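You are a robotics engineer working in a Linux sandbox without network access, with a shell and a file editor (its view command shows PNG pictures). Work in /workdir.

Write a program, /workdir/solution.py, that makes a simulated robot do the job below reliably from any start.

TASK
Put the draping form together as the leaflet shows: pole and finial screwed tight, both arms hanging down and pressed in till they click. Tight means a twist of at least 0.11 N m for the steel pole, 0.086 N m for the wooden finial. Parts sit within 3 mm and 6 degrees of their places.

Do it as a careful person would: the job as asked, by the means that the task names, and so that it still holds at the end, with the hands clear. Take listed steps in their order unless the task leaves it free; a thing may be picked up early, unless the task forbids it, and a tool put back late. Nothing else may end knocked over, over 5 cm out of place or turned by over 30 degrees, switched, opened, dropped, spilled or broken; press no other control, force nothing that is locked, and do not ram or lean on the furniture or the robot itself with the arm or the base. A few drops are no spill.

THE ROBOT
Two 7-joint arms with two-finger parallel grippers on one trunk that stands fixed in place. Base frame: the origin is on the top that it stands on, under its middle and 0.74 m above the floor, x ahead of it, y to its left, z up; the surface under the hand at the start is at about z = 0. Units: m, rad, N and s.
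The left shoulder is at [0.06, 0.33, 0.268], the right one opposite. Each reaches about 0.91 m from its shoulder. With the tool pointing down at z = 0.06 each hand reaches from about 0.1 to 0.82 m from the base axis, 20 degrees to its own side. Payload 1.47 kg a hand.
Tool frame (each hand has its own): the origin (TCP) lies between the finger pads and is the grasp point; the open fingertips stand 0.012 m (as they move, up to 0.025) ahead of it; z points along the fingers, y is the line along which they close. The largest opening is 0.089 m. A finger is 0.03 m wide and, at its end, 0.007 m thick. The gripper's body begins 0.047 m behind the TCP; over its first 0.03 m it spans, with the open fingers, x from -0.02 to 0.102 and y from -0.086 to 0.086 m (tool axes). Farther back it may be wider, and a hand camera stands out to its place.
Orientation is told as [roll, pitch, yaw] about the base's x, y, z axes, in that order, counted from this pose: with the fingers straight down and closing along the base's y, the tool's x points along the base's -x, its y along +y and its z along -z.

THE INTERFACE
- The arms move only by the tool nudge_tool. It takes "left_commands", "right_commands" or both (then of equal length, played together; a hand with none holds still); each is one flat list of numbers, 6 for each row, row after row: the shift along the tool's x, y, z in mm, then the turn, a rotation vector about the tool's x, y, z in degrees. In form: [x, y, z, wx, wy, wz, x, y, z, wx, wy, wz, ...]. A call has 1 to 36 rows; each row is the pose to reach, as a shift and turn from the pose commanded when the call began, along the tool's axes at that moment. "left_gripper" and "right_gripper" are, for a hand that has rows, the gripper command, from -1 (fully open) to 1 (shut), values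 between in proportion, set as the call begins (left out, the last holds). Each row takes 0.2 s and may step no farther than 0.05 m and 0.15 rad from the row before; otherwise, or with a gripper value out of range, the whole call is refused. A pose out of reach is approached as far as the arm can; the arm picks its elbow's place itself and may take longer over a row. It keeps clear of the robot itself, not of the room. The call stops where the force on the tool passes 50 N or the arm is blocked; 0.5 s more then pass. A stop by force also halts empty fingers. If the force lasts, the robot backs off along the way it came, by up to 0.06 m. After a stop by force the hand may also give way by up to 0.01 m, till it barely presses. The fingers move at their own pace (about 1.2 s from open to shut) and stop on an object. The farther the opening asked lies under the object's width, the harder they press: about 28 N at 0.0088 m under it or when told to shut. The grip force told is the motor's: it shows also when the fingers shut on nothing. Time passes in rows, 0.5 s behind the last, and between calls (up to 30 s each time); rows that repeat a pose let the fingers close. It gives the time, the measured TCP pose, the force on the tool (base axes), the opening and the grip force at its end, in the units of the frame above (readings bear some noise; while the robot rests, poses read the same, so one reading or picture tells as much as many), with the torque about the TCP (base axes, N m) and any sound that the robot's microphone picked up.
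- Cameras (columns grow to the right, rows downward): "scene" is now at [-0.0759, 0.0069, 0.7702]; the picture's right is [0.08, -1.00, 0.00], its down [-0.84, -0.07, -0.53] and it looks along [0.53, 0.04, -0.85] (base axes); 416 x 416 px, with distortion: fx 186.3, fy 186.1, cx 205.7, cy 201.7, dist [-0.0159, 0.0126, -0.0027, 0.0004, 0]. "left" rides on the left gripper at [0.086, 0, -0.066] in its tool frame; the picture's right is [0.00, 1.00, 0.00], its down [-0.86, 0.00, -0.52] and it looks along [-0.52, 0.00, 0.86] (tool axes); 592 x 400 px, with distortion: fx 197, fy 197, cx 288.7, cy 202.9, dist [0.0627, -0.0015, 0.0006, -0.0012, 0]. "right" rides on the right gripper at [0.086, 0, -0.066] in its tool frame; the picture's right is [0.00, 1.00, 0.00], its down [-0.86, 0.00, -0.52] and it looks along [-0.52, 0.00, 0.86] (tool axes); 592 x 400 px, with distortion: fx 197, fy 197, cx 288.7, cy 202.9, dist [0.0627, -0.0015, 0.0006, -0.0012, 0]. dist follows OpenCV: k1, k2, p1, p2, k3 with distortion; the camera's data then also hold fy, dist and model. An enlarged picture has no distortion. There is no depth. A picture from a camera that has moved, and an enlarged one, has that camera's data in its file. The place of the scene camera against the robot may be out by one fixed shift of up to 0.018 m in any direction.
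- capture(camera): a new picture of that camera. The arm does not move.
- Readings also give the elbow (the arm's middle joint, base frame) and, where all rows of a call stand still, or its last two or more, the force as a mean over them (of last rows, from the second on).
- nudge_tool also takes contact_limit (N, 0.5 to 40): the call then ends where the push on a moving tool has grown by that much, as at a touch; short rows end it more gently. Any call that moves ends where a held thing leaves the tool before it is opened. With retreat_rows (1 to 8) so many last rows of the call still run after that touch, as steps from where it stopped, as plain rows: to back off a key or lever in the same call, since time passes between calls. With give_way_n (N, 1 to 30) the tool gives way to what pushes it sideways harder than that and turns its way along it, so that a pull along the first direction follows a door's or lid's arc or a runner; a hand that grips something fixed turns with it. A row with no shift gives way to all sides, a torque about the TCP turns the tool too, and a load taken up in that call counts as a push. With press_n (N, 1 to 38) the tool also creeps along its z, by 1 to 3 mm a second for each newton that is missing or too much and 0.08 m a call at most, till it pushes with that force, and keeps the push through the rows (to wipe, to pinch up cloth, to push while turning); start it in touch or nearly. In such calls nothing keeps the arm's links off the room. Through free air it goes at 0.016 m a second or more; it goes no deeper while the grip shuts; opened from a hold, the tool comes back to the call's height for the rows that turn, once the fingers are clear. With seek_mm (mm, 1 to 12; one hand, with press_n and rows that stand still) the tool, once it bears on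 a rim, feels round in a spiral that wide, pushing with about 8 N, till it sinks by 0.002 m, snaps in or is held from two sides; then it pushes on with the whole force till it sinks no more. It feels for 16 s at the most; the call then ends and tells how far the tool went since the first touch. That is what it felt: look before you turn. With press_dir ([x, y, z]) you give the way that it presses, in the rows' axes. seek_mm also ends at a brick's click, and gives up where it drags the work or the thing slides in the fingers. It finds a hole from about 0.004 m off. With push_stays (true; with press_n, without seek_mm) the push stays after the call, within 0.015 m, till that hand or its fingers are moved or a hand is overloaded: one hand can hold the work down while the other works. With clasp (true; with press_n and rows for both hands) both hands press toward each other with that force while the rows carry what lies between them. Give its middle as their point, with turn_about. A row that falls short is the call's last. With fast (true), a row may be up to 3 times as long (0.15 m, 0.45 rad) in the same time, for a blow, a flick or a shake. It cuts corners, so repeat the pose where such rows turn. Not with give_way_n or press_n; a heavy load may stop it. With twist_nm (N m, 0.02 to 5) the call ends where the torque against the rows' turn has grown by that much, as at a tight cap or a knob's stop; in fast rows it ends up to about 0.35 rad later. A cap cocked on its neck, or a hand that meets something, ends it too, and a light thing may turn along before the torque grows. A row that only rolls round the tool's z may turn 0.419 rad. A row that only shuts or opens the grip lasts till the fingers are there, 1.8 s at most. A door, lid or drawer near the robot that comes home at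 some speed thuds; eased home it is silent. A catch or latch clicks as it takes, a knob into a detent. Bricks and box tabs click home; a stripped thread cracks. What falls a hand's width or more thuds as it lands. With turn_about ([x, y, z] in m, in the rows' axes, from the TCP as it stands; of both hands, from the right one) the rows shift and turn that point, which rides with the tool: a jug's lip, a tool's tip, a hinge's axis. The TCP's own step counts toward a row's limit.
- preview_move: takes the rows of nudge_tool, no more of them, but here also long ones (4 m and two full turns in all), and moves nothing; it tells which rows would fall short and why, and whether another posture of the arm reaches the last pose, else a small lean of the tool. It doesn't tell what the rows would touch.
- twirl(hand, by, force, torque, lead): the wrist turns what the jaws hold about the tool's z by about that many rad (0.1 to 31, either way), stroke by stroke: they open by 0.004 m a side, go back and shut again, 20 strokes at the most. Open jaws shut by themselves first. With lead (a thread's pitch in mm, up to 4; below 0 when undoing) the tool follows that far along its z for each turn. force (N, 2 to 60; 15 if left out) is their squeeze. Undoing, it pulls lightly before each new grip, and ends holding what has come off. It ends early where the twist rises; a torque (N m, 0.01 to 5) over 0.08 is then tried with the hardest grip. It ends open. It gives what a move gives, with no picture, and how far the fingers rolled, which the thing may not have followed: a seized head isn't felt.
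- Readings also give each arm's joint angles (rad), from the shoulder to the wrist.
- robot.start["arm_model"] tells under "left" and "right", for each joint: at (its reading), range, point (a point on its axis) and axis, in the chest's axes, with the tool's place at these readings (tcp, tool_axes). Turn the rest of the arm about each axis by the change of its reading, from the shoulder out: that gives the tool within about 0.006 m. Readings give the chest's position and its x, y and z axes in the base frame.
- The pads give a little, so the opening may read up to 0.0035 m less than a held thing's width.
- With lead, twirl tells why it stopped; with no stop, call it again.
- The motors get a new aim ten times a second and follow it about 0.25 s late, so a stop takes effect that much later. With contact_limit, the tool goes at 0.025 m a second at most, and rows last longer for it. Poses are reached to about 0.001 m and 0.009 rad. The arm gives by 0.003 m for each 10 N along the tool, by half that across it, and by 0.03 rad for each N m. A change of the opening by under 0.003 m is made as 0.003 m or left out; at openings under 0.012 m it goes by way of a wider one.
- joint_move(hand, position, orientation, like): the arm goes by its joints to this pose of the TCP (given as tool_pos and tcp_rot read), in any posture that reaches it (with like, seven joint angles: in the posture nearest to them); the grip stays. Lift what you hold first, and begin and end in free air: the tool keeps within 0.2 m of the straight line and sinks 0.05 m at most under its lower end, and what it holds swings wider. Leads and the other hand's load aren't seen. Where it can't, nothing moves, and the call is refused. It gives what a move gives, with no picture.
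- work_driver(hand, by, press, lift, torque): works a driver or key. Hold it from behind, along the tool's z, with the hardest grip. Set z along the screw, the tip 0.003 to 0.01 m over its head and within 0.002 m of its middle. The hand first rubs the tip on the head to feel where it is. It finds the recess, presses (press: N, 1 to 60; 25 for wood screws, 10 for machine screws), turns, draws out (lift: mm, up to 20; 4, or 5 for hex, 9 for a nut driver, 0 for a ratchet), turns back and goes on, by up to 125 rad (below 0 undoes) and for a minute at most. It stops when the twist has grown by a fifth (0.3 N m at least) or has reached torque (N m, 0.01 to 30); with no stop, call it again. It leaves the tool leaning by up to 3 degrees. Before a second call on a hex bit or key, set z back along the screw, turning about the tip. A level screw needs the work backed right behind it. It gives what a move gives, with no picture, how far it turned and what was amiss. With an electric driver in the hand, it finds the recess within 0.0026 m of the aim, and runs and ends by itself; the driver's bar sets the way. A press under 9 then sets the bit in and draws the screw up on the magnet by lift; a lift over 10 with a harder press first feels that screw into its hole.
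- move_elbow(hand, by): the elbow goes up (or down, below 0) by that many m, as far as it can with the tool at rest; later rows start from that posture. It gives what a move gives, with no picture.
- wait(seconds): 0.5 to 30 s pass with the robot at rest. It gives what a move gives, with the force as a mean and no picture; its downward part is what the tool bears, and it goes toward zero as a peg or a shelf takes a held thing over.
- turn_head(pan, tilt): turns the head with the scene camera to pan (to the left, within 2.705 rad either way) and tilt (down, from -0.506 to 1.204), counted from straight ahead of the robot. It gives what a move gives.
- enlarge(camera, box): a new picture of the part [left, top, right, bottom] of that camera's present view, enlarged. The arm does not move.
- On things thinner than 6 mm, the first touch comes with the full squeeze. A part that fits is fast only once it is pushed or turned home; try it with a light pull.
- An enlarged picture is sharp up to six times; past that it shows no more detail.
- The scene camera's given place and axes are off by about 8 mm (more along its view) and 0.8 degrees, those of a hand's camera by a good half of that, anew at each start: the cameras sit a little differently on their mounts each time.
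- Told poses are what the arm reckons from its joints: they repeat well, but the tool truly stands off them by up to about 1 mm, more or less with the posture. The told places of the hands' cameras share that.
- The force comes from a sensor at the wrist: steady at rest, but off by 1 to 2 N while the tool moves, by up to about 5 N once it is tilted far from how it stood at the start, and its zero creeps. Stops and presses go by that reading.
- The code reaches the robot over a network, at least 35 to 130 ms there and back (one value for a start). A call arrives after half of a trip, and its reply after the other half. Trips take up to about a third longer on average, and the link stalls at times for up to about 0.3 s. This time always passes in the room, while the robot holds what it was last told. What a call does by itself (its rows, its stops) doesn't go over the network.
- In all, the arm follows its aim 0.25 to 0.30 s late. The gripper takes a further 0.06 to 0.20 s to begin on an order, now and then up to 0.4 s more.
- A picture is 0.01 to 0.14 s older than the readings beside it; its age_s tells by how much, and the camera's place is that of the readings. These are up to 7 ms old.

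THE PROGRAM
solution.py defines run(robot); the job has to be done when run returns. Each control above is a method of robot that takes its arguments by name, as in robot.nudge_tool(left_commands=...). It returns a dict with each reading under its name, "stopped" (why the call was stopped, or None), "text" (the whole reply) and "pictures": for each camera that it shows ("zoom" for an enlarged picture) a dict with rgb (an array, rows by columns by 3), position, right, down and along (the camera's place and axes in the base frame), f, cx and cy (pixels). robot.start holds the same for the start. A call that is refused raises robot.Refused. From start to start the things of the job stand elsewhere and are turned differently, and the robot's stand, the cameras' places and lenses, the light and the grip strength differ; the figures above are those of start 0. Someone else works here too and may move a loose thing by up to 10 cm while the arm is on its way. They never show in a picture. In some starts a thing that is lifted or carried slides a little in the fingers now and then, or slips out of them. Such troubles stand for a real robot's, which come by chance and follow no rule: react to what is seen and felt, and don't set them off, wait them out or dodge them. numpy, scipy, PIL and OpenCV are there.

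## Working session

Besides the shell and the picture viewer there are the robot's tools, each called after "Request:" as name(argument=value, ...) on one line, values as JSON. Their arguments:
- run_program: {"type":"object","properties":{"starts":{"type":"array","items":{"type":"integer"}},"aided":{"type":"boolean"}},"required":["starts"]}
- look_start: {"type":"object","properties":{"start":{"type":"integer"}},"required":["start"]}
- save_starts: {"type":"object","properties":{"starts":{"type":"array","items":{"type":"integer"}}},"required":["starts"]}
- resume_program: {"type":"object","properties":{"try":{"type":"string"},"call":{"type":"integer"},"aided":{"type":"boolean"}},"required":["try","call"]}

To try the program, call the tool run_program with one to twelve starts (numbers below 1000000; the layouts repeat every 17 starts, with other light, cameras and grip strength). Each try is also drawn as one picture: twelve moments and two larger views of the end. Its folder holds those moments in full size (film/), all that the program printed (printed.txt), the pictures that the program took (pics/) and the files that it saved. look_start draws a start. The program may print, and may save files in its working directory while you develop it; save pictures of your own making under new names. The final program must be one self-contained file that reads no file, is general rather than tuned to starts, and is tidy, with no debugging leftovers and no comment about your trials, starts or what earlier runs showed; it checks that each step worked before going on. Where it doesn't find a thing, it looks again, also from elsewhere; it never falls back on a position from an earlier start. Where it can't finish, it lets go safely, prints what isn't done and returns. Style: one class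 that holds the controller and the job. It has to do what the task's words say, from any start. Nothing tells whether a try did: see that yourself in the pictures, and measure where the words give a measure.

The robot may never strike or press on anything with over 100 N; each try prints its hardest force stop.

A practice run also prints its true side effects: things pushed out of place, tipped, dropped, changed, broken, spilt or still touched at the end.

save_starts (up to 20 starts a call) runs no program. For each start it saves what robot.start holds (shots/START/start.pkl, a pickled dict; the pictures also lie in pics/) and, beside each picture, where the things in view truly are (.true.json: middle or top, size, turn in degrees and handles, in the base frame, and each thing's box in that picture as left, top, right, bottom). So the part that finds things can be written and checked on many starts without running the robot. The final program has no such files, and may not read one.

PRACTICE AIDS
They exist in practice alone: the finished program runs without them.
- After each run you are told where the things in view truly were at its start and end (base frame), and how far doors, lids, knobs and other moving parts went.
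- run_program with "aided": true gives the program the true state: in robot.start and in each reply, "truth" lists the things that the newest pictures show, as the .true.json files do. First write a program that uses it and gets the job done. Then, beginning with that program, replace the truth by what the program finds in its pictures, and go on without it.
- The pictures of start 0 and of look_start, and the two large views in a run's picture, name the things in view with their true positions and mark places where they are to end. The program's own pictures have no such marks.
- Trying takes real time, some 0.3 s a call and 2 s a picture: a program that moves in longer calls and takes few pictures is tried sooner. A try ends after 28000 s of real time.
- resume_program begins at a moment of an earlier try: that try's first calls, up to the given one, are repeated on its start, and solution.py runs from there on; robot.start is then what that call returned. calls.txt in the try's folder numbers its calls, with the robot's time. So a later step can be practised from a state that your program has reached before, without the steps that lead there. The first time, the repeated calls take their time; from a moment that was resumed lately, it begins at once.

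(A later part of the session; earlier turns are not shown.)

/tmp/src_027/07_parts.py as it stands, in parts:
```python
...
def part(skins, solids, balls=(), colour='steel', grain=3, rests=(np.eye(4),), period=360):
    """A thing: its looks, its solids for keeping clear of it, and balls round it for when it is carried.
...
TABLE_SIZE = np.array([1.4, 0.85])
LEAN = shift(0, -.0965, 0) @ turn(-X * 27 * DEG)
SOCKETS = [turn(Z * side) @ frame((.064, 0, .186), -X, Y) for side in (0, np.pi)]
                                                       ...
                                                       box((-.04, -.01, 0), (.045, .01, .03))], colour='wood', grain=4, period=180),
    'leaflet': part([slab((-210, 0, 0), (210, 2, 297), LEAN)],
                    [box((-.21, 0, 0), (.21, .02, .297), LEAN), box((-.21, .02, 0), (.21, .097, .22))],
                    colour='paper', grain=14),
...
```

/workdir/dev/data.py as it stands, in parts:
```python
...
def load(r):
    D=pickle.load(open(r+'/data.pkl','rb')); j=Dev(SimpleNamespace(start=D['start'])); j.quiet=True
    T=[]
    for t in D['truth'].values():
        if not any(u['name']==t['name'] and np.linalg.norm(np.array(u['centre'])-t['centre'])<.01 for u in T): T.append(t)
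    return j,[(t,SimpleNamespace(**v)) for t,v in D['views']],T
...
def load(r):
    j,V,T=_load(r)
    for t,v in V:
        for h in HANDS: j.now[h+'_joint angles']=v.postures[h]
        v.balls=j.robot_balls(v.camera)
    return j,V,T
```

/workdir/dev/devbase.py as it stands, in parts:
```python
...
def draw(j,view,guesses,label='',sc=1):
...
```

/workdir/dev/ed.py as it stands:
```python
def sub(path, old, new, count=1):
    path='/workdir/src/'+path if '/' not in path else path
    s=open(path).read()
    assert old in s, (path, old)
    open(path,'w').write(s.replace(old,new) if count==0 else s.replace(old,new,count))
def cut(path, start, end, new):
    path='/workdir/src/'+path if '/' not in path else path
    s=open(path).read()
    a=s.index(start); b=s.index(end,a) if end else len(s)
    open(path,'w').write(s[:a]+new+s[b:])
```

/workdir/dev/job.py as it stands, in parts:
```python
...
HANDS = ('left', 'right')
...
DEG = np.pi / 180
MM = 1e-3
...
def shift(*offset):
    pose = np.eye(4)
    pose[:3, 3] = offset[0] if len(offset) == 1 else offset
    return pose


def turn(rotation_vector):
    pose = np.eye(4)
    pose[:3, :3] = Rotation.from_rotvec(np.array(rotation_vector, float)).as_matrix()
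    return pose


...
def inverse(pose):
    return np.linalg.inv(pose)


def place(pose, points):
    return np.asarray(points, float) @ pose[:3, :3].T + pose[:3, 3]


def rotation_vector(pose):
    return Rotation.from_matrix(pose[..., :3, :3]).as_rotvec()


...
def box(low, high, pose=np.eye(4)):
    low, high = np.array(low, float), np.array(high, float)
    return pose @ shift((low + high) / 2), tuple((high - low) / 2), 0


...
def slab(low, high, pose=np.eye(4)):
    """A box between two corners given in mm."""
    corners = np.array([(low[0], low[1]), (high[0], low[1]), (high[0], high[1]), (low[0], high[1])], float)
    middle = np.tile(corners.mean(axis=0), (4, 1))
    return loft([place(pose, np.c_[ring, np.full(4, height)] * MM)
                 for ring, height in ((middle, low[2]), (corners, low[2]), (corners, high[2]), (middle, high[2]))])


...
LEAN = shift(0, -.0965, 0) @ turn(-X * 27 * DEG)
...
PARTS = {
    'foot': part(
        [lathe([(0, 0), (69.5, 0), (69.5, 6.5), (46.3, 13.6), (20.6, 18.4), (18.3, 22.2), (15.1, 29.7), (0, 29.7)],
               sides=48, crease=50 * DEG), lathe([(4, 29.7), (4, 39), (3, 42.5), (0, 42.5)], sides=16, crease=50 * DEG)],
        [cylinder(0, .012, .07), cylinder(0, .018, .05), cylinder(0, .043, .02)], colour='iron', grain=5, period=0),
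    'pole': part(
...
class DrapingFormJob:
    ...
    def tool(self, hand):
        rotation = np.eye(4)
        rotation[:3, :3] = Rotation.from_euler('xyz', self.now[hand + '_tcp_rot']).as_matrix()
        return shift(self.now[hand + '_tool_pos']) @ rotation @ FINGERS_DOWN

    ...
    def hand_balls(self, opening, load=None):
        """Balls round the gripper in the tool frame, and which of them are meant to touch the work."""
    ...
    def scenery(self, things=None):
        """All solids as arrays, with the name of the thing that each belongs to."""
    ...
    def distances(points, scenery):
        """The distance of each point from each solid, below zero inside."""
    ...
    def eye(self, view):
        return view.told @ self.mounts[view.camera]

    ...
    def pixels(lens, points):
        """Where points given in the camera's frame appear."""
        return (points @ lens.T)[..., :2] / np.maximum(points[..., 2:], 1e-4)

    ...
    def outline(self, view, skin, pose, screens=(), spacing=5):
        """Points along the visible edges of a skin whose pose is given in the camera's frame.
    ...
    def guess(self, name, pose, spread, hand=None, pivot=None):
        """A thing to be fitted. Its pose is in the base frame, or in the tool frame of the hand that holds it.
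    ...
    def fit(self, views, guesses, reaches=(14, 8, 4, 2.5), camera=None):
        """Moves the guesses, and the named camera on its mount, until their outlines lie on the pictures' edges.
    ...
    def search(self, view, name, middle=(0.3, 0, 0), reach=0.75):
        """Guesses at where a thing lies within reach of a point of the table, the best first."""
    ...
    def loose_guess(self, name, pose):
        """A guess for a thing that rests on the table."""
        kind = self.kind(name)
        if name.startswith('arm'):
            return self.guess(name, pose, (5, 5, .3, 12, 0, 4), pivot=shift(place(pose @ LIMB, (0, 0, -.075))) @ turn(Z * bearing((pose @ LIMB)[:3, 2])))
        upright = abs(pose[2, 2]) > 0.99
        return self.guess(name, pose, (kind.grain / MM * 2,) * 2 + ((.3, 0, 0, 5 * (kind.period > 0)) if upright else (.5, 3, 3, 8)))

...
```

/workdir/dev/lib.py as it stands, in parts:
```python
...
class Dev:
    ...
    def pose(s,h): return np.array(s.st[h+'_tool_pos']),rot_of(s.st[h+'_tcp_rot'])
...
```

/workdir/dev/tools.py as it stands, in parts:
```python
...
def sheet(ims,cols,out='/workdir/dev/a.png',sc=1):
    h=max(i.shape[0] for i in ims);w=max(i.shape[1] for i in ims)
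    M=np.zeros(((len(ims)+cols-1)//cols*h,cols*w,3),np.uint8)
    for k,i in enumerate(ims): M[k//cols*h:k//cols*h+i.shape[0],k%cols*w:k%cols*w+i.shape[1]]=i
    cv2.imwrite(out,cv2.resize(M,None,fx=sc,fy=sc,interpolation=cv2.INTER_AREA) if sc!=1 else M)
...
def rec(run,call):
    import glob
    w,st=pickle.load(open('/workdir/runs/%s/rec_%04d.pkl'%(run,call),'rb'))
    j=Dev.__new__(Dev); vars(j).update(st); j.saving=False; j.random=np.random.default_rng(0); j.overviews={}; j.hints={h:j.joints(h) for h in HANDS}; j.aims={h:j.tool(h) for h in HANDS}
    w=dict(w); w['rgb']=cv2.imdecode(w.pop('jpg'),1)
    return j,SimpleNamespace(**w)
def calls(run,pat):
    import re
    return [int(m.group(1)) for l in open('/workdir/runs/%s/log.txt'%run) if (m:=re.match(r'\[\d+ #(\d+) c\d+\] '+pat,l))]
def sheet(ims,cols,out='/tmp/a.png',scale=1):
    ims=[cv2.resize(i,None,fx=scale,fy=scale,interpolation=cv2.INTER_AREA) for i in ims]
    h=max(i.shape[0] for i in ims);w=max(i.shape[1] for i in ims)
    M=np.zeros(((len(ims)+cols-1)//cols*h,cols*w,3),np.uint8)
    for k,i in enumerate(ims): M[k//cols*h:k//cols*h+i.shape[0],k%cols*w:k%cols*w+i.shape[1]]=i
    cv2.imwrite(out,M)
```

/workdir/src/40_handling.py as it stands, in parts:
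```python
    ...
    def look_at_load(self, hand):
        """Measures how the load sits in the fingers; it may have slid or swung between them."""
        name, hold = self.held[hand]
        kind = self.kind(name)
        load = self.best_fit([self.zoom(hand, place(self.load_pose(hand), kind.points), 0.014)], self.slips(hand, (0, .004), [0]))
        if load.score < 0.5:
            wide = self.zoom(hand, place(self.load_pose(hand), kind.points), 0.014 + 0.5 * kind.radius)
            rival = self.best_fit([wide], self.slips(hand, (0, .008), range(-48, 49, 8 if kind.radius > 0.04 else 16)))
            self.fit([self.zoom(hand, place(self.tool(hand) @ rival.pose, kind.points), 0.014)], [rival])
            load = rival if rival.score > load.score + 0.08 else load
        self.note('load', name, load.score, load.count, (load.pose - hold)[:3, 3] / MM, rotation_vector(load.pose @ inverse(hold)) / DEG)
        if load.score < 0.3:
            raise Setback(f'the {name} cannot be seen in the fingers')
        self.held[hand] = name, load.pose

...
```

```bash
cd /workdir; cat > /tmp/t.py <<'E'
exec(open('/workdir/dev/tools.py').read())
j,v=rec('027_start56',125)
for n,p in j.things.items(): print(n,None if p is None else p[:3,3])
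T=j.tool('left').copy(); 
for z in (.0442,.039,.031):
    T[2,3]=z
    balls,w=j.hand_balls(.038); c=place(T,balls[:,:3]); sc=j.scenery(); d=j.distances(c,sc)-balls[:,3:]
    for n in set(sc.names): 
        dd=d[:,sc.names==n].min(axis=1)
        if dd.min()<.03: print(z,n,dd.min(),balls[dd.argmin()])
E
python3 /tmp/t.py; grep -h "lowered" runs/027_start56/log.txt | grep True | head
```

```text
foot [ 0.2516 -0.0847 -0.    ]
leaflet [0.5376 0.3096 0.0009]
torso [ 0.5314 -0.1028  0.    ]
block [ 0.1509  0.068  -0.    ]
pole [0.1442 0.0995 0.016 ]
cage [0.2344 0.3132 0.0001]
ring [ 0.2534  0.1153 -0.    ]
finial [0.4038 0.0215 0.0082]
plate [ 0.3542 -0.173  -0.    ]
arm 1 [ 0.6027 -0.3663  0.026 ]
arm 2 [ 0.4245 -0.2984  0.0258]
0.0442 table 0.01843485164642334 [ 0.008  -0.023   0.0171  0.007 ]
0.0442 finial 0.004921378783881664 [0.008  0.023  0.0171 0.007 ]
0.0442 leaflet 0.016444222390651703 [ 0.091  0.    -0.08   0.019]
0.039 table 0.013234882831573487 [ 0.008  -0.023   0.0171  0.007 ]
0.039 finial 0.0031190628483891486 [0.008  0.023  0.0171 0.007 ]
0.039 leaflet 0.014083491027355195 [ 0.091  0.    -0.08   0.019]
0.031 table 0.005234866619110107 [ 0.008  -0.023   0.0171  0.007 ]
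0.031 finial 0.002367682971060276 [0.008  0.023  0.0171 0.007 ]
0.031 leaflet 0.01045156954228878 [ 0.091  0.    -0.08   0.019]
[369 #267 c64] lowered pole True 1.873 [1.20 -0.40 -0.70] [0 0] [3.05 -0.63]
[574 #355 c74] lowered ring True 1.423 [0.1 -0.2 -0.3] [-1.22 -1.64] [-1.13 -1.86]
[635 #397 c85] lowered cage True 1.157 [-1.10 1.40 5.10] [-0.91 -1.48] [-0.24 -1.58]
[709 #452 c98] lowered torso True 1.278 [1.40 0.00 5.50] [0 0] [0.3913 0.0977]
[834 #552 c113] lowered finial True 10.14 [-0.1 0.1 0.8] [0 0] [-0.0388 0.1726]
[840 #557 c113] lowered finial True 10.97 [-0.1 0.2 0.9] [-1.94 -1.05] [-2.34 -0.92]
[843 #560 c113] lowered finial True 9.756 [0 0.1 0.5] [1.94 1.05] [1.85 0.82]
[846 #563 c113] lowered finial True 10.48 [0.00 -0.10 1.00] [-0.06 -2.20] [0.01 -2.48]
[853 #569 c113] lowered finial True 9.454 [-0.1 0 0.3] [0.06 2.20] [0.56 1.76]
[859 #575 c113] lowered finial True 9.559 [0 0.2 -0.1] [1.87 -1.15] [2.17 -0.60]
```

```bash
cd /workdir; ls runs/027_start56/film; cat > /tmp/t.py <<'E'
exec(open('/workdir/dev/tools.py').read())
import glob
ims=[]
for n in (134,143,139,169,165):
    try:
        j,v=rec('027_start56',n)
        ims.append(draw(j,v,[j.guess('leaflet',j.things['leaflet'],np.zeros(6))],str(n)))
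    except Exception as e: print(n,e)
print(j.things['leaflet'])
sheet(ims,2)
E
python3 /tmp/t.py; ls runs/027_start56/rec_01[3-6]*; grep -h -i leaflet runs/027_start56/*.txt | grep -v located | head -5; cat shots/5/pics/000_scene.true.json | python3 -c "
import json,sys
for t in json.load(sys.stdin)['things']:
    if 'leaf' in t['name']: print(t)"
```

```text
00_0s.png
01_45s.png
02_93s.png
03_175s.png
04_261s.png
05_377s.png
06_562s.png
07_645s.png
08_755s.png
09_976s.png
10_1214s.png
11_1400s.png
165 [Errno 2] No such file or directory: '/workdir/runs/027_start56/rec_0165.pkl'
[[ 0.3651  0.931   0.      0.5376]
 [-0.931   0.3651  0.      0.3096]
 [ 0.      0.      1.      0.0009]
 [ 0.      0.      0.      1.    ]]
runs/027_start56/rec_0134.pkl
runs/027_start56/rec_0139.pkl
runs/027_start56/rec_0143.pkl
runs/027_start56/rec_0149.pkl
runs/027_start56/rec_0151.pkl
runs/027_start56/rec_0160.pkl
runs/027_start56/rec_0164.pkl
runs/027_start56/rec_0169.pkl
{'name': 'draping form leaflet', 'centre': [0.514, 0.303, 0.133], 'size': [0.42, 0.193, 0.265], 'yaw': -69.0, 'tilt': 0, 'foot_top_z': [0.0, 0.265], 'box': [72, 127, 187, 205]}
```

View /tmp/a.png

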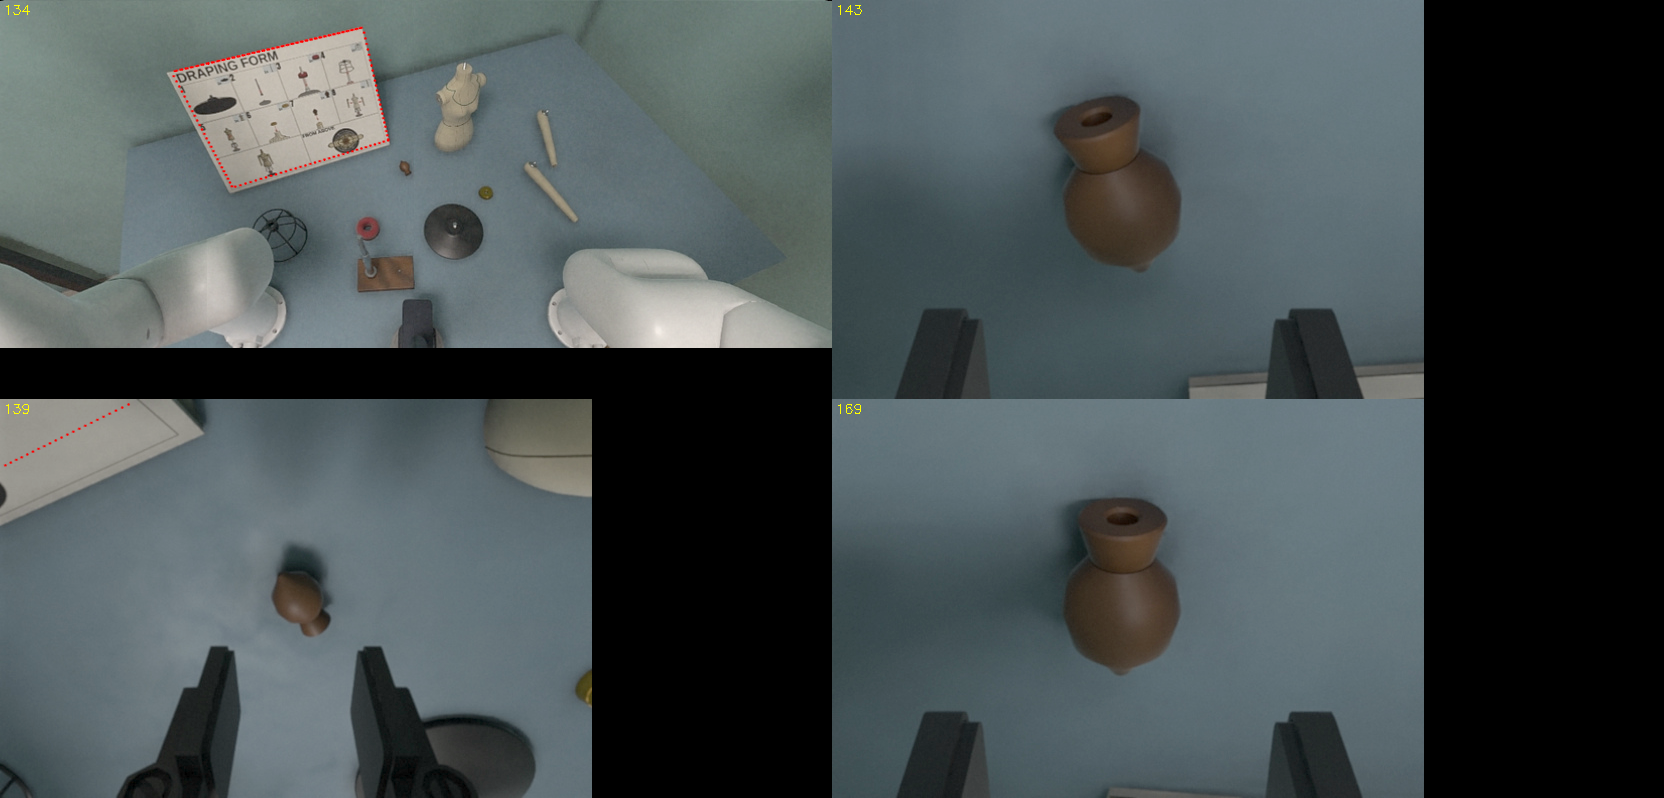

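```bash
cd /workdir; cat > /tmp/t.py <<'E'
exec(open('/workdir/dev/tools.py').read())
import glob,os,re
for d in sorted(glob.glob('/workdir/runs/02[4-7]_*')):
    s=int(d.split('start')[1]); T=[t for t in json.load(open(f'/workdir/shots/{s%17}/pics/000_scene.true.json'))['things'] if 'leaf' in t['name']][0]
    out=[]
    for l in open(d+'/log.txt'):
        m=re.search(r'#(\d+).*located (\w+) leaflet (\S+) \[(.*)\]',l)
        if m: out.append('#%s %s %s %s'%(m[1],m[2],m[3],np.round((np.array(m[4].split(),float)[:2]-T['centre'][:2])*1000)))
    st=sorted(glob.glob(d+'/state_step*.pkl'),key=os.path.getmtime)
    e=[np.round((pickle.load(open(f,'rb'))['things']['leaflet'][:2,3]-T['centre'][:2])*1000) for f in st[::3]]
    print(d[14:],out,*e)
E
python3 /tmp/t.py
```

```text
024_start19 []
024_start20 []
024_start22 []
024_start25 []
024_start27 []
024_start29 []
024_start31 []
024_start32 []
025_start34 ['#20 scene 0.8559 [11. -1.]'] [11. -1.]
025_start35 ['#20 scene 0.6128 [19.  4.]'] [19.  4.]
025_start43 ['#20 scene 0.6519 [11. -1.]'] [11. -1.]
026_start51 ['#19 scene 0.6462 [10.  7.]'] [10.  7.] [10.  7.]
026_start53 ['#20 scene 0.7711 [26.  4.]'] [26.  4.]
026_start59 ['#20 scene 0.5506 [22.  5.]', '#23 left 0.1164 [-352. -279.]', '#27 left 0.0782 [-187.  116.]', '#30 left 0.396 [  73. -118.]', '#34 right 0.05602 [-221. -260.]'] [22.  5.] [22.  5.] [16. 12.]
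026_start62 ['#19 scene 0.6437 [18.  8.]'] [18.  8.] [18.  8.]
027_start54 ['#20 scene 0.579 [9. 3.]', '#24 left 0.05539 [ -35. -279.]', '#27 left 0.7213 [5. 4.]', '#84 scene 0.5683 [13.  4.]', '#84 left 0.1425 [ -10. -521.]', '#84 left 0.7354 [0. 3.]'] [0. 3.] [-3.  1.] [-0.  6.] [ 1. -7.]
027_start56 ['#20 scene 0.6313 [20.  5.]', '#82 scene 0.7653 [24.  7.]'] [24.  7.] [24.  7.] [ 13. -15.] [6. 1.]
027_start63 ['#20 scene 0.5166 [ 21. -10.]', '#23 left 0.1731 [-483.   -3.]', '#27 left 0.08987 [-206.  -42.]', '#30 left 0.4567 [ -9. -24.]', '#96 scene 0.52 [ 14. -12.]', '#96 left 0.1637 [-482.   -5.]', '#96 left 0.134 [-202.  -28.]', '#96 left 0.6095 [-2. -3.]'] [-2. -3.] [ 4. -6.] [ 4. -6.] [  4. -10.]
027_start68 ['#19 scene 0.8192 [16. -5.]', '#77 scene 0.7363 [17.  5.]'] [17.  5.] [17.  5.] [14.  3.] [16. -5.]
```

```bash
cd /workdir; cat > /tmp/t.py <<'E'
exec(open('/workdir/dev/tools.py').read())
import glob
ims=[]
for run,n in (('027_start56',82),('027_start68',77),('027_start54',84),('027_start63',96)):
    s=int(run.split('start')[1]); T=[t for t in json.load(open(f'/workdir/shots/{s%17}/pics/000_scene.true.json'))['things'] if 'leaf' in t['name']][0]
    n=min((int(f[-8:-4]) for f in glob.glob(f'/workdir/runs/{run}/rec_*.pkl')),key=lambda k:abs(k-n))
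    j,v=rec(run,n)
    j.mounts=pickle.load(open(f'/workdir/runs/{run}/state_step0.pkl','rb'))['mounts']
    P=shift(*T['centre'][:2],0)@turn(Z*T['yaw']*DEG)
    g=j.guess('leaflet',P,np.zeros(6))
    im=draw(j,v,[g],run+' %d'%n)
    uv=j.pixels(v.lens,place(inverse(j.eye(v))@P,PARTS['leaflet'].points)); lo=np.maximum(uv.min(0)-25,0).astype(int); hi=(uv.max(0)+25).astype(int)
    ims.append(cv2.resize(im[lo[1]:hi[1],lo[0]:hi[0]],None,fx=2,fy=2,interpolation=cv2.INTER_CUBIC))
    for d in (-.03,-.015,0,.015,.03):
        g=j.loose_guess('leaflet',P@shift(0,d,0)); j.fit([v],[g],(8,4,2.5)); print(run,d,round(g.score,2),g.count,(inverse(P)@g.pose)[:3,3]/MM)
sheet(ims,2)
E
python3 /tmp/t.py
```

```text
Traceback (most recent call last):
  File "/tmp/t.py", line 13, in <module>
    ims.append(cv2.resize(im[lo[1]:hi[1],lo[0]:hi[0]],None,fx=2,fy=2,interpolation=cv2.INTER_CUBIC))
               ~~~~~~~~~~^^^^^^^^^^^^^^^^^^^^^^^^^^^^^^^^^^^^^^^^^^^^^^^^^^^^^^^^^^^^^^^^^^^^^^^^^^
cv2.error: OpenCV(4.12.0) /io/opencv/modules/imgproc/src/resize.cpp:4208: error: (-215:Assertion failed) !ssize.empty() in function 'resize'
```

View /tmp/a.png

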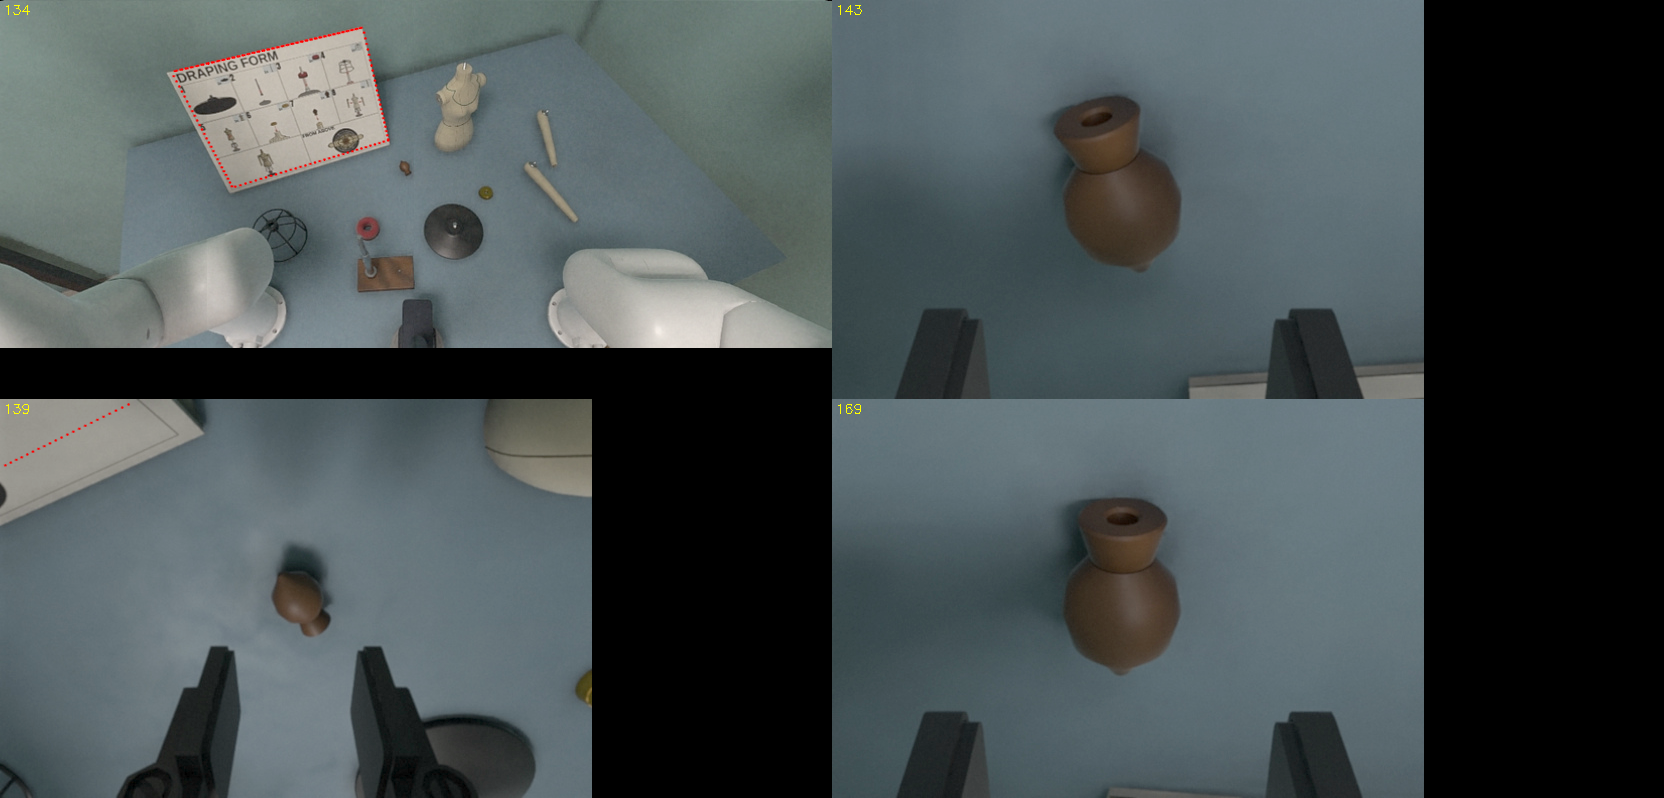

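```bash
cd /workdir; cat > /tmp/t.py <<'E'
exec(open('/workdir/dev/tools.py').read())
import glob
ims=[]
for run in ('027_start56','027_start68','027_start54','027_start63'):
    s=int(run.split('start')[1]); T=[t for t in json.load(open(f'/workdir/shots/{s%17}/pics/000_scene.true.json'))['things'] if 'leaf' in t['name']][0]
    n=calls(run,'refresh')[0]
    j,v=rec(run,n)
    P=shift(*T['centre'][:2],0)@turn(Z*T['yaw']*DEG)
    g=j.guess('leaflet',P,np.zeros(6))
    im=draw(j,v,[g],run+' %d'%n)
    uv=j.pixels(v.lens,place(inverse(j.eye(v))@P,PARTS['leaflet'].points)); lo=np.maximum(uv.min(0)-25,0).astype(int); hi=(uv.max(0)+25).astype(int)
    ims.append(cv2.resize(im[lo[1]:hi[1],lo[0]:hi[0]],None,fx=2.5,fy=2.5,interpolation=cv2.INTER_CUBIC))
    print(j.mounts['scene'][:3,3]/MM, rotation_vector(j.mounts['scene'])/DEG, (j.things['foot'][:2,3]-[t for t in json.load(open(f'/workdir/shots/{s%17}/pics/000_scene.true.json'))['things'] if 'foot' in t['name']][0]['centre'][:2])/MM)
    for d in (-.03,-.015,0,.015,.03):
        g=j.loose_guess('leaflet',P@shift(0,d,0)); j.fit([v],[g],(8,4,2.5)); print(run,d,round(g.score,2),g.count,(inverse(P)@g.pose)[:3,3]/MM)
sheet(ims,2)
E
python3 /tmp/t.py
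```

```text
[-12.9242  11.3179  -2.9388] [-0.0487 -0.0094  0.0125] [-0.3516  1.3304]
027_start56 -0.03 0.57 164 [  2.0267 -20.3478   0.0014]
027_start56 -0.015 0.58 164 [  1.493  -18.2654  -0.0053]
027_start56 0 0.58 162 [-4.3567  7.9456  0.0135]
027_start56 0.015 0.64 161 [ 1.2961 16.0858  0.0121]
027_start56 0.03 0.88 160 [ 2.6028 26.6062  0.0112]
[-12.1016  -7.8918   1.9272] [ 0.0578 -0.0103  0.036 ] [0.9739 0.9648]
027_start68 -0.03 0.51 203 [ -0.7767 -24.254   -0.0002]
027_start68 -0.015 0.55 204 [ -0.6311 -23.3439  -0.0031]
027_start68 0 0.68 213 [0.6178 5.3699 0.0298]
027_start68 0.015 0.95 212 [ 0.7246 19.2982  0.0382]
027_start68 0.03 0.95 212 [ 0.7239 19.3078  0.0362]
[ 2.7732  7.9807 -9.5889] [ 0.0389  0.0126 -0.0271] [-0.8905  0.417 ]
027_start54 -0.03 0.57 213 [ -1.2055 -25.3116  -0.0042]
027_start54 -0.015 0.59 212 [ -0.4332 -20.7658  -0.004 ]
027_start54 0 0.62 209 [0.6504 6.8519 0.0067]
027_start54 0.015 0.72 209 [ 0.5331 15.1602  0.0022]
027_start54 0.03 0.94 207 [ 1.6529 22.1584  0.009 ]
[22.7779  0.5994  1.5985] [-0.067  -0.0568 -0.0088] [-0.9086 -0.4615]
027_start63 -0.03 0.29 146 [ -9.3557 -30.3863   0.001 ]
027_start63 -0.015 0.59 139 [ 22.1201 -11.286    0.0005]
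027_start63 0 0.53 129 [ 7.1481 11.4564  0.0007]
027_start63 0.015 0.63 127 [-0.5679 18.7277  0.0027]
027_start63 0.03 0.68 125 [ 1.5566 25.1019  0.0084]
```

View /tmp/a.png

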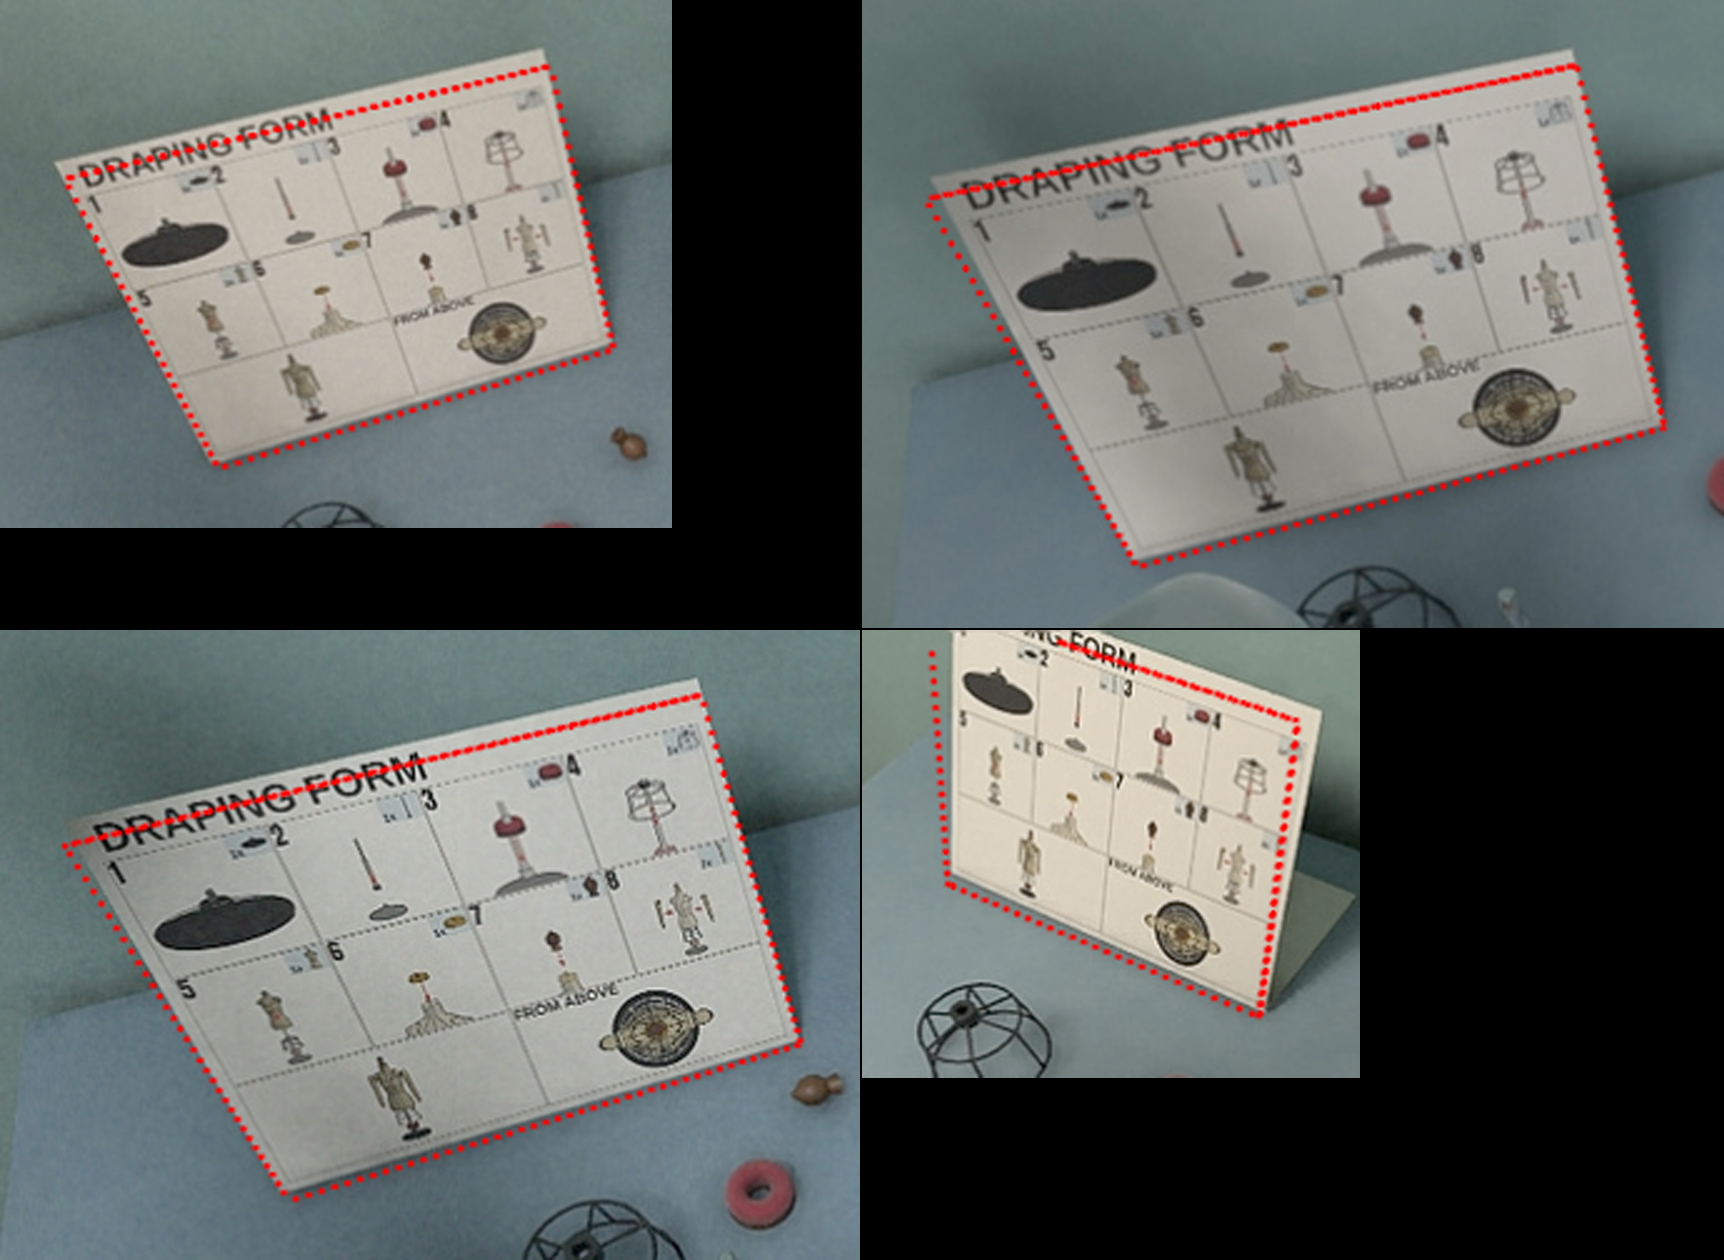

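```bash
cd /workdir; cat > /tmp/t.py <<'E'
exec(open('/workdir/dev/tools.py').read())
import glob
for run in ('027_start56','027_start68','027_start54','027_start63','026_start59','026_start51','026_start62'):
    s=int(run.split('start')[1]); T=[t for t in json.load(open(f'/workdir/shots/{s%17}/pics/000_scene.true.json'))['things'] if 'leaf' in t['name']][0]
    P=shift(*T['centre'][:2],0)@turn(Z*T['yaw']*DEG)
    n=calls(run,'refresh')[0]
    j,v=rec(run,n); best=[]
    for lean in (27,30,33,36):
      for y in (-.0965,-.088):
        g=j.guess('leaflet',P@shift(0,y,0)@turn(-X*lean*DEG)@inverse(LEAN),(5,10,5,4,0,1),pivot=P@shift(0,y,0)); j.fit([v],[g],(8,4,2.5)); best.append(g)
    g=max(best,key=lambda g:g.score); Q=inverse(P)@g.pose@LEAN
    print(run,T['size'],round(g.score,2),Q[:3,3]/MM,rotation_vector(Q)/DEG,place(Q,(0,0,.297))/MM)
E
python3 /tmp/t.py
```

```text
027_start56 [0.42, 0.193, 0.265] 0.8 [  1.9522 -89.3659   0.9602] [-32.0776  -0.0024   0.008 ] [  1.9293  68.361  252.6172]
027_start68 [0.42, 0.193, 0.265] 0.95 [  0.5109 -97.669    9.7402] [-37.2351   0.1243  -0.3824] [  1.7323  82.0381 246.1992]
027_start54 [0.42, 0.193, 0.265] 0.95 [  0.3415 -95.816   10.5017] [-35.6594   0.1784  -0.6022] [  2.148   77.3167 251.8123]
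027_start63 [0.42, 0.193, 0.265] 0.93 [  1.737  -86.4891   2.8143] [-32.6095  -0.0934   0.3889] [  0.7204  73.5643 252.996 ]Traceback (most recent call last):
  File "/tmp/t.py", line 7, in <module>
    j,v=rec(run,n); best=[]
        ~~~^^^^^^^
  File "<string>", line 31, in rec
FileNotFoundError: [Errno 2] No such file or directory: '/workdir/runs/026_start59/rec_0108.pkl'
```

```bash
cd /workdir; cat > /tmp/t.py <<'E'
exec(open('/workdir/dev/tools.py').read())
import glob
ims=[]
for run in ('027_start56','027_start54','027_start63'):
    s=int(run.split('start')[1]); T=[t for t in json.load(open(f'/workdir/shots/{s%17}/pics/000_scene.true.json'))['things'] if 'leaf' in t['name']][0]
    P=shift(*T['centre'][:2],0)@turn(Z*T['yaw']*DEG)
    mounts=pickle.load(open(f'/workdir/runs/{run}/state_step0.pkl','rb'))['mounts']
    V=[]
    for f in sorted(glob.glob(f'/workdir/runs/{run}/rec_*.pkl')):
        n=int(f[-8:-4])
        if n>330: break
        j,v=rec(run,n); j.mounts=mounts
        if v.camera=='scene': continue
        e,_,_=j.outline(v,PARTS['leaflet'].skin,inverse(j.eye(v))@P)
        if len(e)>40: V.append((n,v,len(set(e))))
    print(run,[(n,k) for n,v,k in V])
    j.things={}; j.held={h:None for h in HANDS}
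    best=[]
    for lean in (27,31,35):
      for y in (-.0965,-.088):
        g=j.guess('leaflet',P@shift(0,y,0)@turn(-X*lean*DEG)@inverse(LEAN),(5,10,5,4,0,1),pivot=P@shift(0,y,0)); j.fit([v for _,v,_ in V],[g],(30,20,14,8,4,2.5)); best.append(g)
    g=max(best,key=lambda g:g.score); Q=inverse(P)@g.pose@LEAN
    print(run,T['size'],round(g.score,2),Q[:3,3]/MM,rotation_vector(Q)/DEG,place(Q,(0,0,.297))/MM)
    ims+=[draw(j,v,[g],str(n)) for n,v,k in sorted(V,key=lambda t:-t[2])[:3]]
sheet(ims,3,scale=.9)
E
python3 /tmp/t.py
```

```text
027_start56 [(24, 2), (27, 3), (109, 2), (143, 2), (169, 2), (238, 2), (313, 2)]
027_start56 [0.42, 0.193, 0.265] 0.8 [ -0.794  -95.7663   7.1708] [-31.9699  -0.004    0.0126] [ -0.8313  61.4872 259.1238]
027_start54 [(24, 2), (27, 3), (98, 2), (102, 3), (242, 3), (325, 2)]
027_start54 [0.42, 0.193, 0.265] 0.95 [ -1.7971 -97.1495   5.7356] [-31.1563   0.061   -0.2541] [ -1.1468  56.5095 259.8959]
027_start63 [(30, 3), (140, 2), (194, 2), (213, 3)]
027_start63 [0.42, 0.193, 0.265] 1.0 [  2.4008 -96.7945   6.7755] [-30.3772  -0.1329   0.5536] [  1.0007  53.3897 263.0015]
```

View /tmp/a.png

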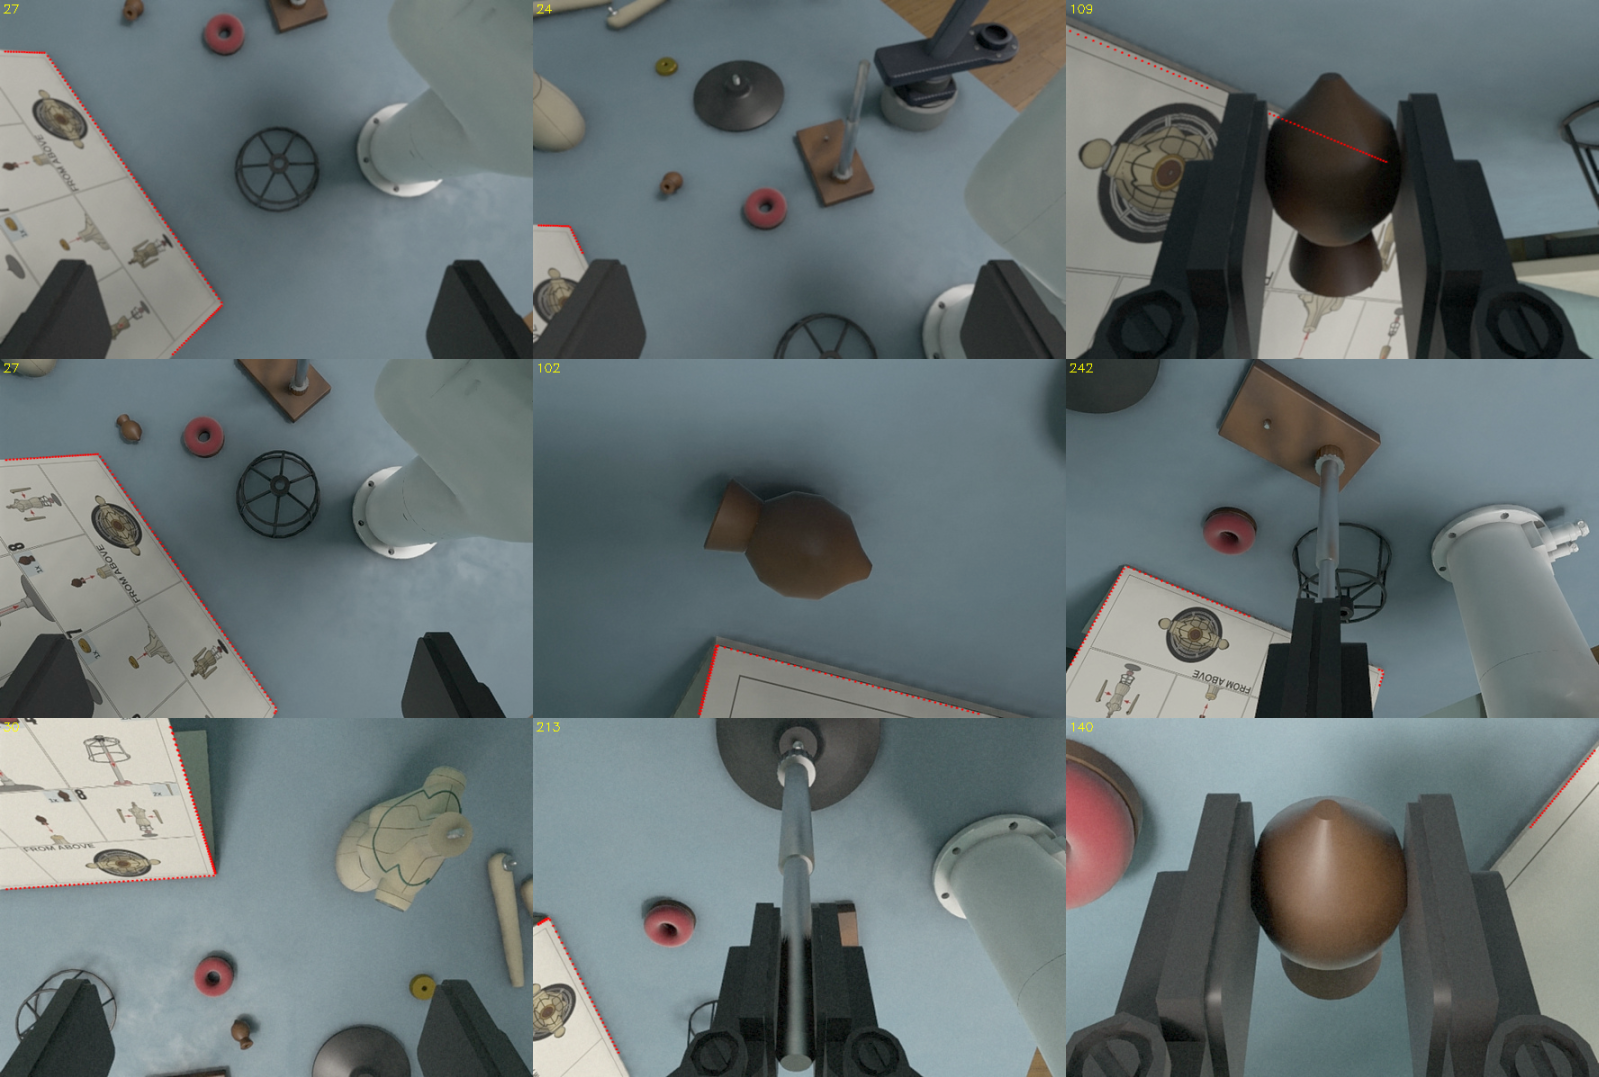

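```bash
cd /workdir; cat > /tmp/e.py <<'E'
exec(open('/workdir/dev/ed.py').read())
sub('07_parts.py',"LEAN = shift(0, -.0965, 0) @ turn(-X * 27 * DEG)","LEAN = shift(0, -.0965, .007) @ turn(-X * 30 * DEG)")
sub('07_parts.py',"[box((-.21, 0, 0), (.21, .02, .297), LEAN), box((-.21, .02, 0), (.21, .097, .22))],","[box((-.214, -.004, -.01), (.214, .02, .3), LEAN), box((-.214, .02, 0), (.214, .1, .2))],")
sub('40_handling.py',"        if load.score < 0.5:\n            wide","        if load.score < (0.8 if name == 'finial' else 0.6):\n            wide")
E
python3 /tmp/e.py; python3 dev/build.py dev/devbase.py dev/e8.py; cat > /tmp/t.py <<'E'
exec(open('/workdir/dev/tools.py').read())
import glob
for run in ('027_start56','027_start68','027_start54','027_start63'):
    s=int(run.split('start')[1]); T=[t for t in json.load(open(f'/workdir/shots/{s%17}/pics/000_scene.true.json'))['things'] if 'leaf' in t['name']][0]
    P=shift(*T['centre'][:2],0)@turn(Z*T['yaw']*DEG)
    for f in sorted(glob.glob(f'/workdir/runs/{run}/rec_*.pkl')):
        n=int(f[-8:-4])
        if n>110: break
        j,v=rec(run,n)
        if v.camera!='scene' or 'foot' not in j.things: continue
        j.things['leaflet']=None
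        G=j.search(v,'leaflet'); g=G[0]; print(run,n,round(g.merit,2),round(g.score,2),(inverse(P)@g.pose)[:3,3]/MM,j.mounts['scene'][:3,3]/MM)
E
python3 /tmp/t.py
```

```text
027_start56 17 0.69 0.73 [ 8.7416 15.7999 -5.9941] [0. 0. 0.]
027_start56 89 0.85 0.91 [-10.6739  21.8169  -5.9878] [-12.9242  11.3179  -2.9388]
027_start68 16 0.6 0.62 [ 9.4557 -6.9729 -5.9785] [0. 0. 0.]
027_start68 87 0.7 0.72 [-0.034   3.1969 -5.9778] [-12.1016  -7.8918   1.9272]
027_start54 17 0.69 0.72 [ 0.8996 13.7671 -5.9718] [0. 0. 0.]
027_start54 94 0.65 0.66 [-1.4001 10.6914 -5.993 ] [ 2.7732  7.9807 -9.5889]
027_start63 17 0.57 0.6 [-20.9866   7.7574  -5.9948] [0. 0. 0.]
027_start63 103 0.78 0.8 [ 0.457  15.2987 -5.9986] [22.7779  0.5994  1.5985]
```

```bash
cd /workdir; cat > /tmp/e.py <<'E'
exec(open('/workdir/dev/ed.py').read())
sub('07_parts.py',"part([slab((-210, 0, 0), (210, 2, 297), LEAN)],","part([slab((-210, 0, 0), (210, 4, 297), LEAN), slab((-2, 0, 0), (2, 4, 4))],")
E
python3 /tmp/e.py; python3 dev/build.py dev/devbase.py dev/e8.py; python3 /tmp/t.py
```

```text
027_start56 17 0.77 0.78 [17.4768 11.623  -0.0335] [0. 0. 0.]
027_start56 89 0.64 0.66 [-4.2572  2.1506 -0.0053] [-12.9242  11.3179  -2.9388]
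027_start68 16 0.66 0.68 [ 10.7812 -10.766   -0.0622] [0. 0. 0.]
027_start68 87 0.71 0.73 [0.1284 5.6831 0.0407] [-12.1016  -7.8918   1.9272]
027_start54 17 0.66 0.67 [ 2.1387 10.8949 -0.0171] [0. 0. 0.]
027_start54 94 0.74 0.76 [-0.3272  1.6792  0.0269] [ 2.7732  7.9807 -9.5889]
027_start63 17 0.59 0.62 [-15.2659   2.254    0.0108] [0. 0. 0.]
027_start63 103 0.82 0.84 [6.2011 9.8432 0.0115] [22.7779  0.5994  1.5985]
```

```bash
cd /workdir; cat > /tmp/e.py <<'E'
exec(open('/workdir/dev/ed.py').read())
sub('07_parts.py',"slab((-2, 0, 0), (2, 4, 4))],","slab((-210, -90, 0), (210, 96, 3))],")
sub('07_parts.py',"box((-.214, -.004, -.01), (.214, .02, .3), LEAN)","box((-.215, -.008, -.01), (.215, .02, .3), LEAN)")
sub('07_parts.py',"box((-.214, .02, 0), (.214, .1, .2))","box((-.215, -.02, 0), (.215, .1, .13))")
E
python3 /tmp/e.py; python3 dev/build.py dev/devbase.py dev/e8.py; python3 /tmp/t.py
```

```text
027_start56 17 0.66 0.69 [17.7793 17.4314  0.0077] [0. 0. 0.]
027_start56 89 0.61 0.65 [-5.0953  9.4009  0.0016] [-12.9242  11.3179  -2.9388]
027_start68 16 0.63 0.68 [ 10.7887 -10.7386  -0.0637] [0. 0. 0.]
027_start68 87 0.68 0.73 [0.1293 5.7017 0.0383] [-12.1016  -7.8918   1.9272]
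027_start54 17 0.62 0.67 [ 2.1336 10.9102 -0.0174] [0. 0. 0.]
027_start54 94 0.71 0.75 [-0.2899  1.6852  0.0249] [ 2.7732  7.9807 -9.5889]
027_start63 17 0.59 0.64 [-15.1396   2.0011   0.0184] [0. 0. 0.]
027_start63 103 0.78 0.84 [ 5.3424 10.072   0.0109] [22.7779  0.5994  1.5985]
```

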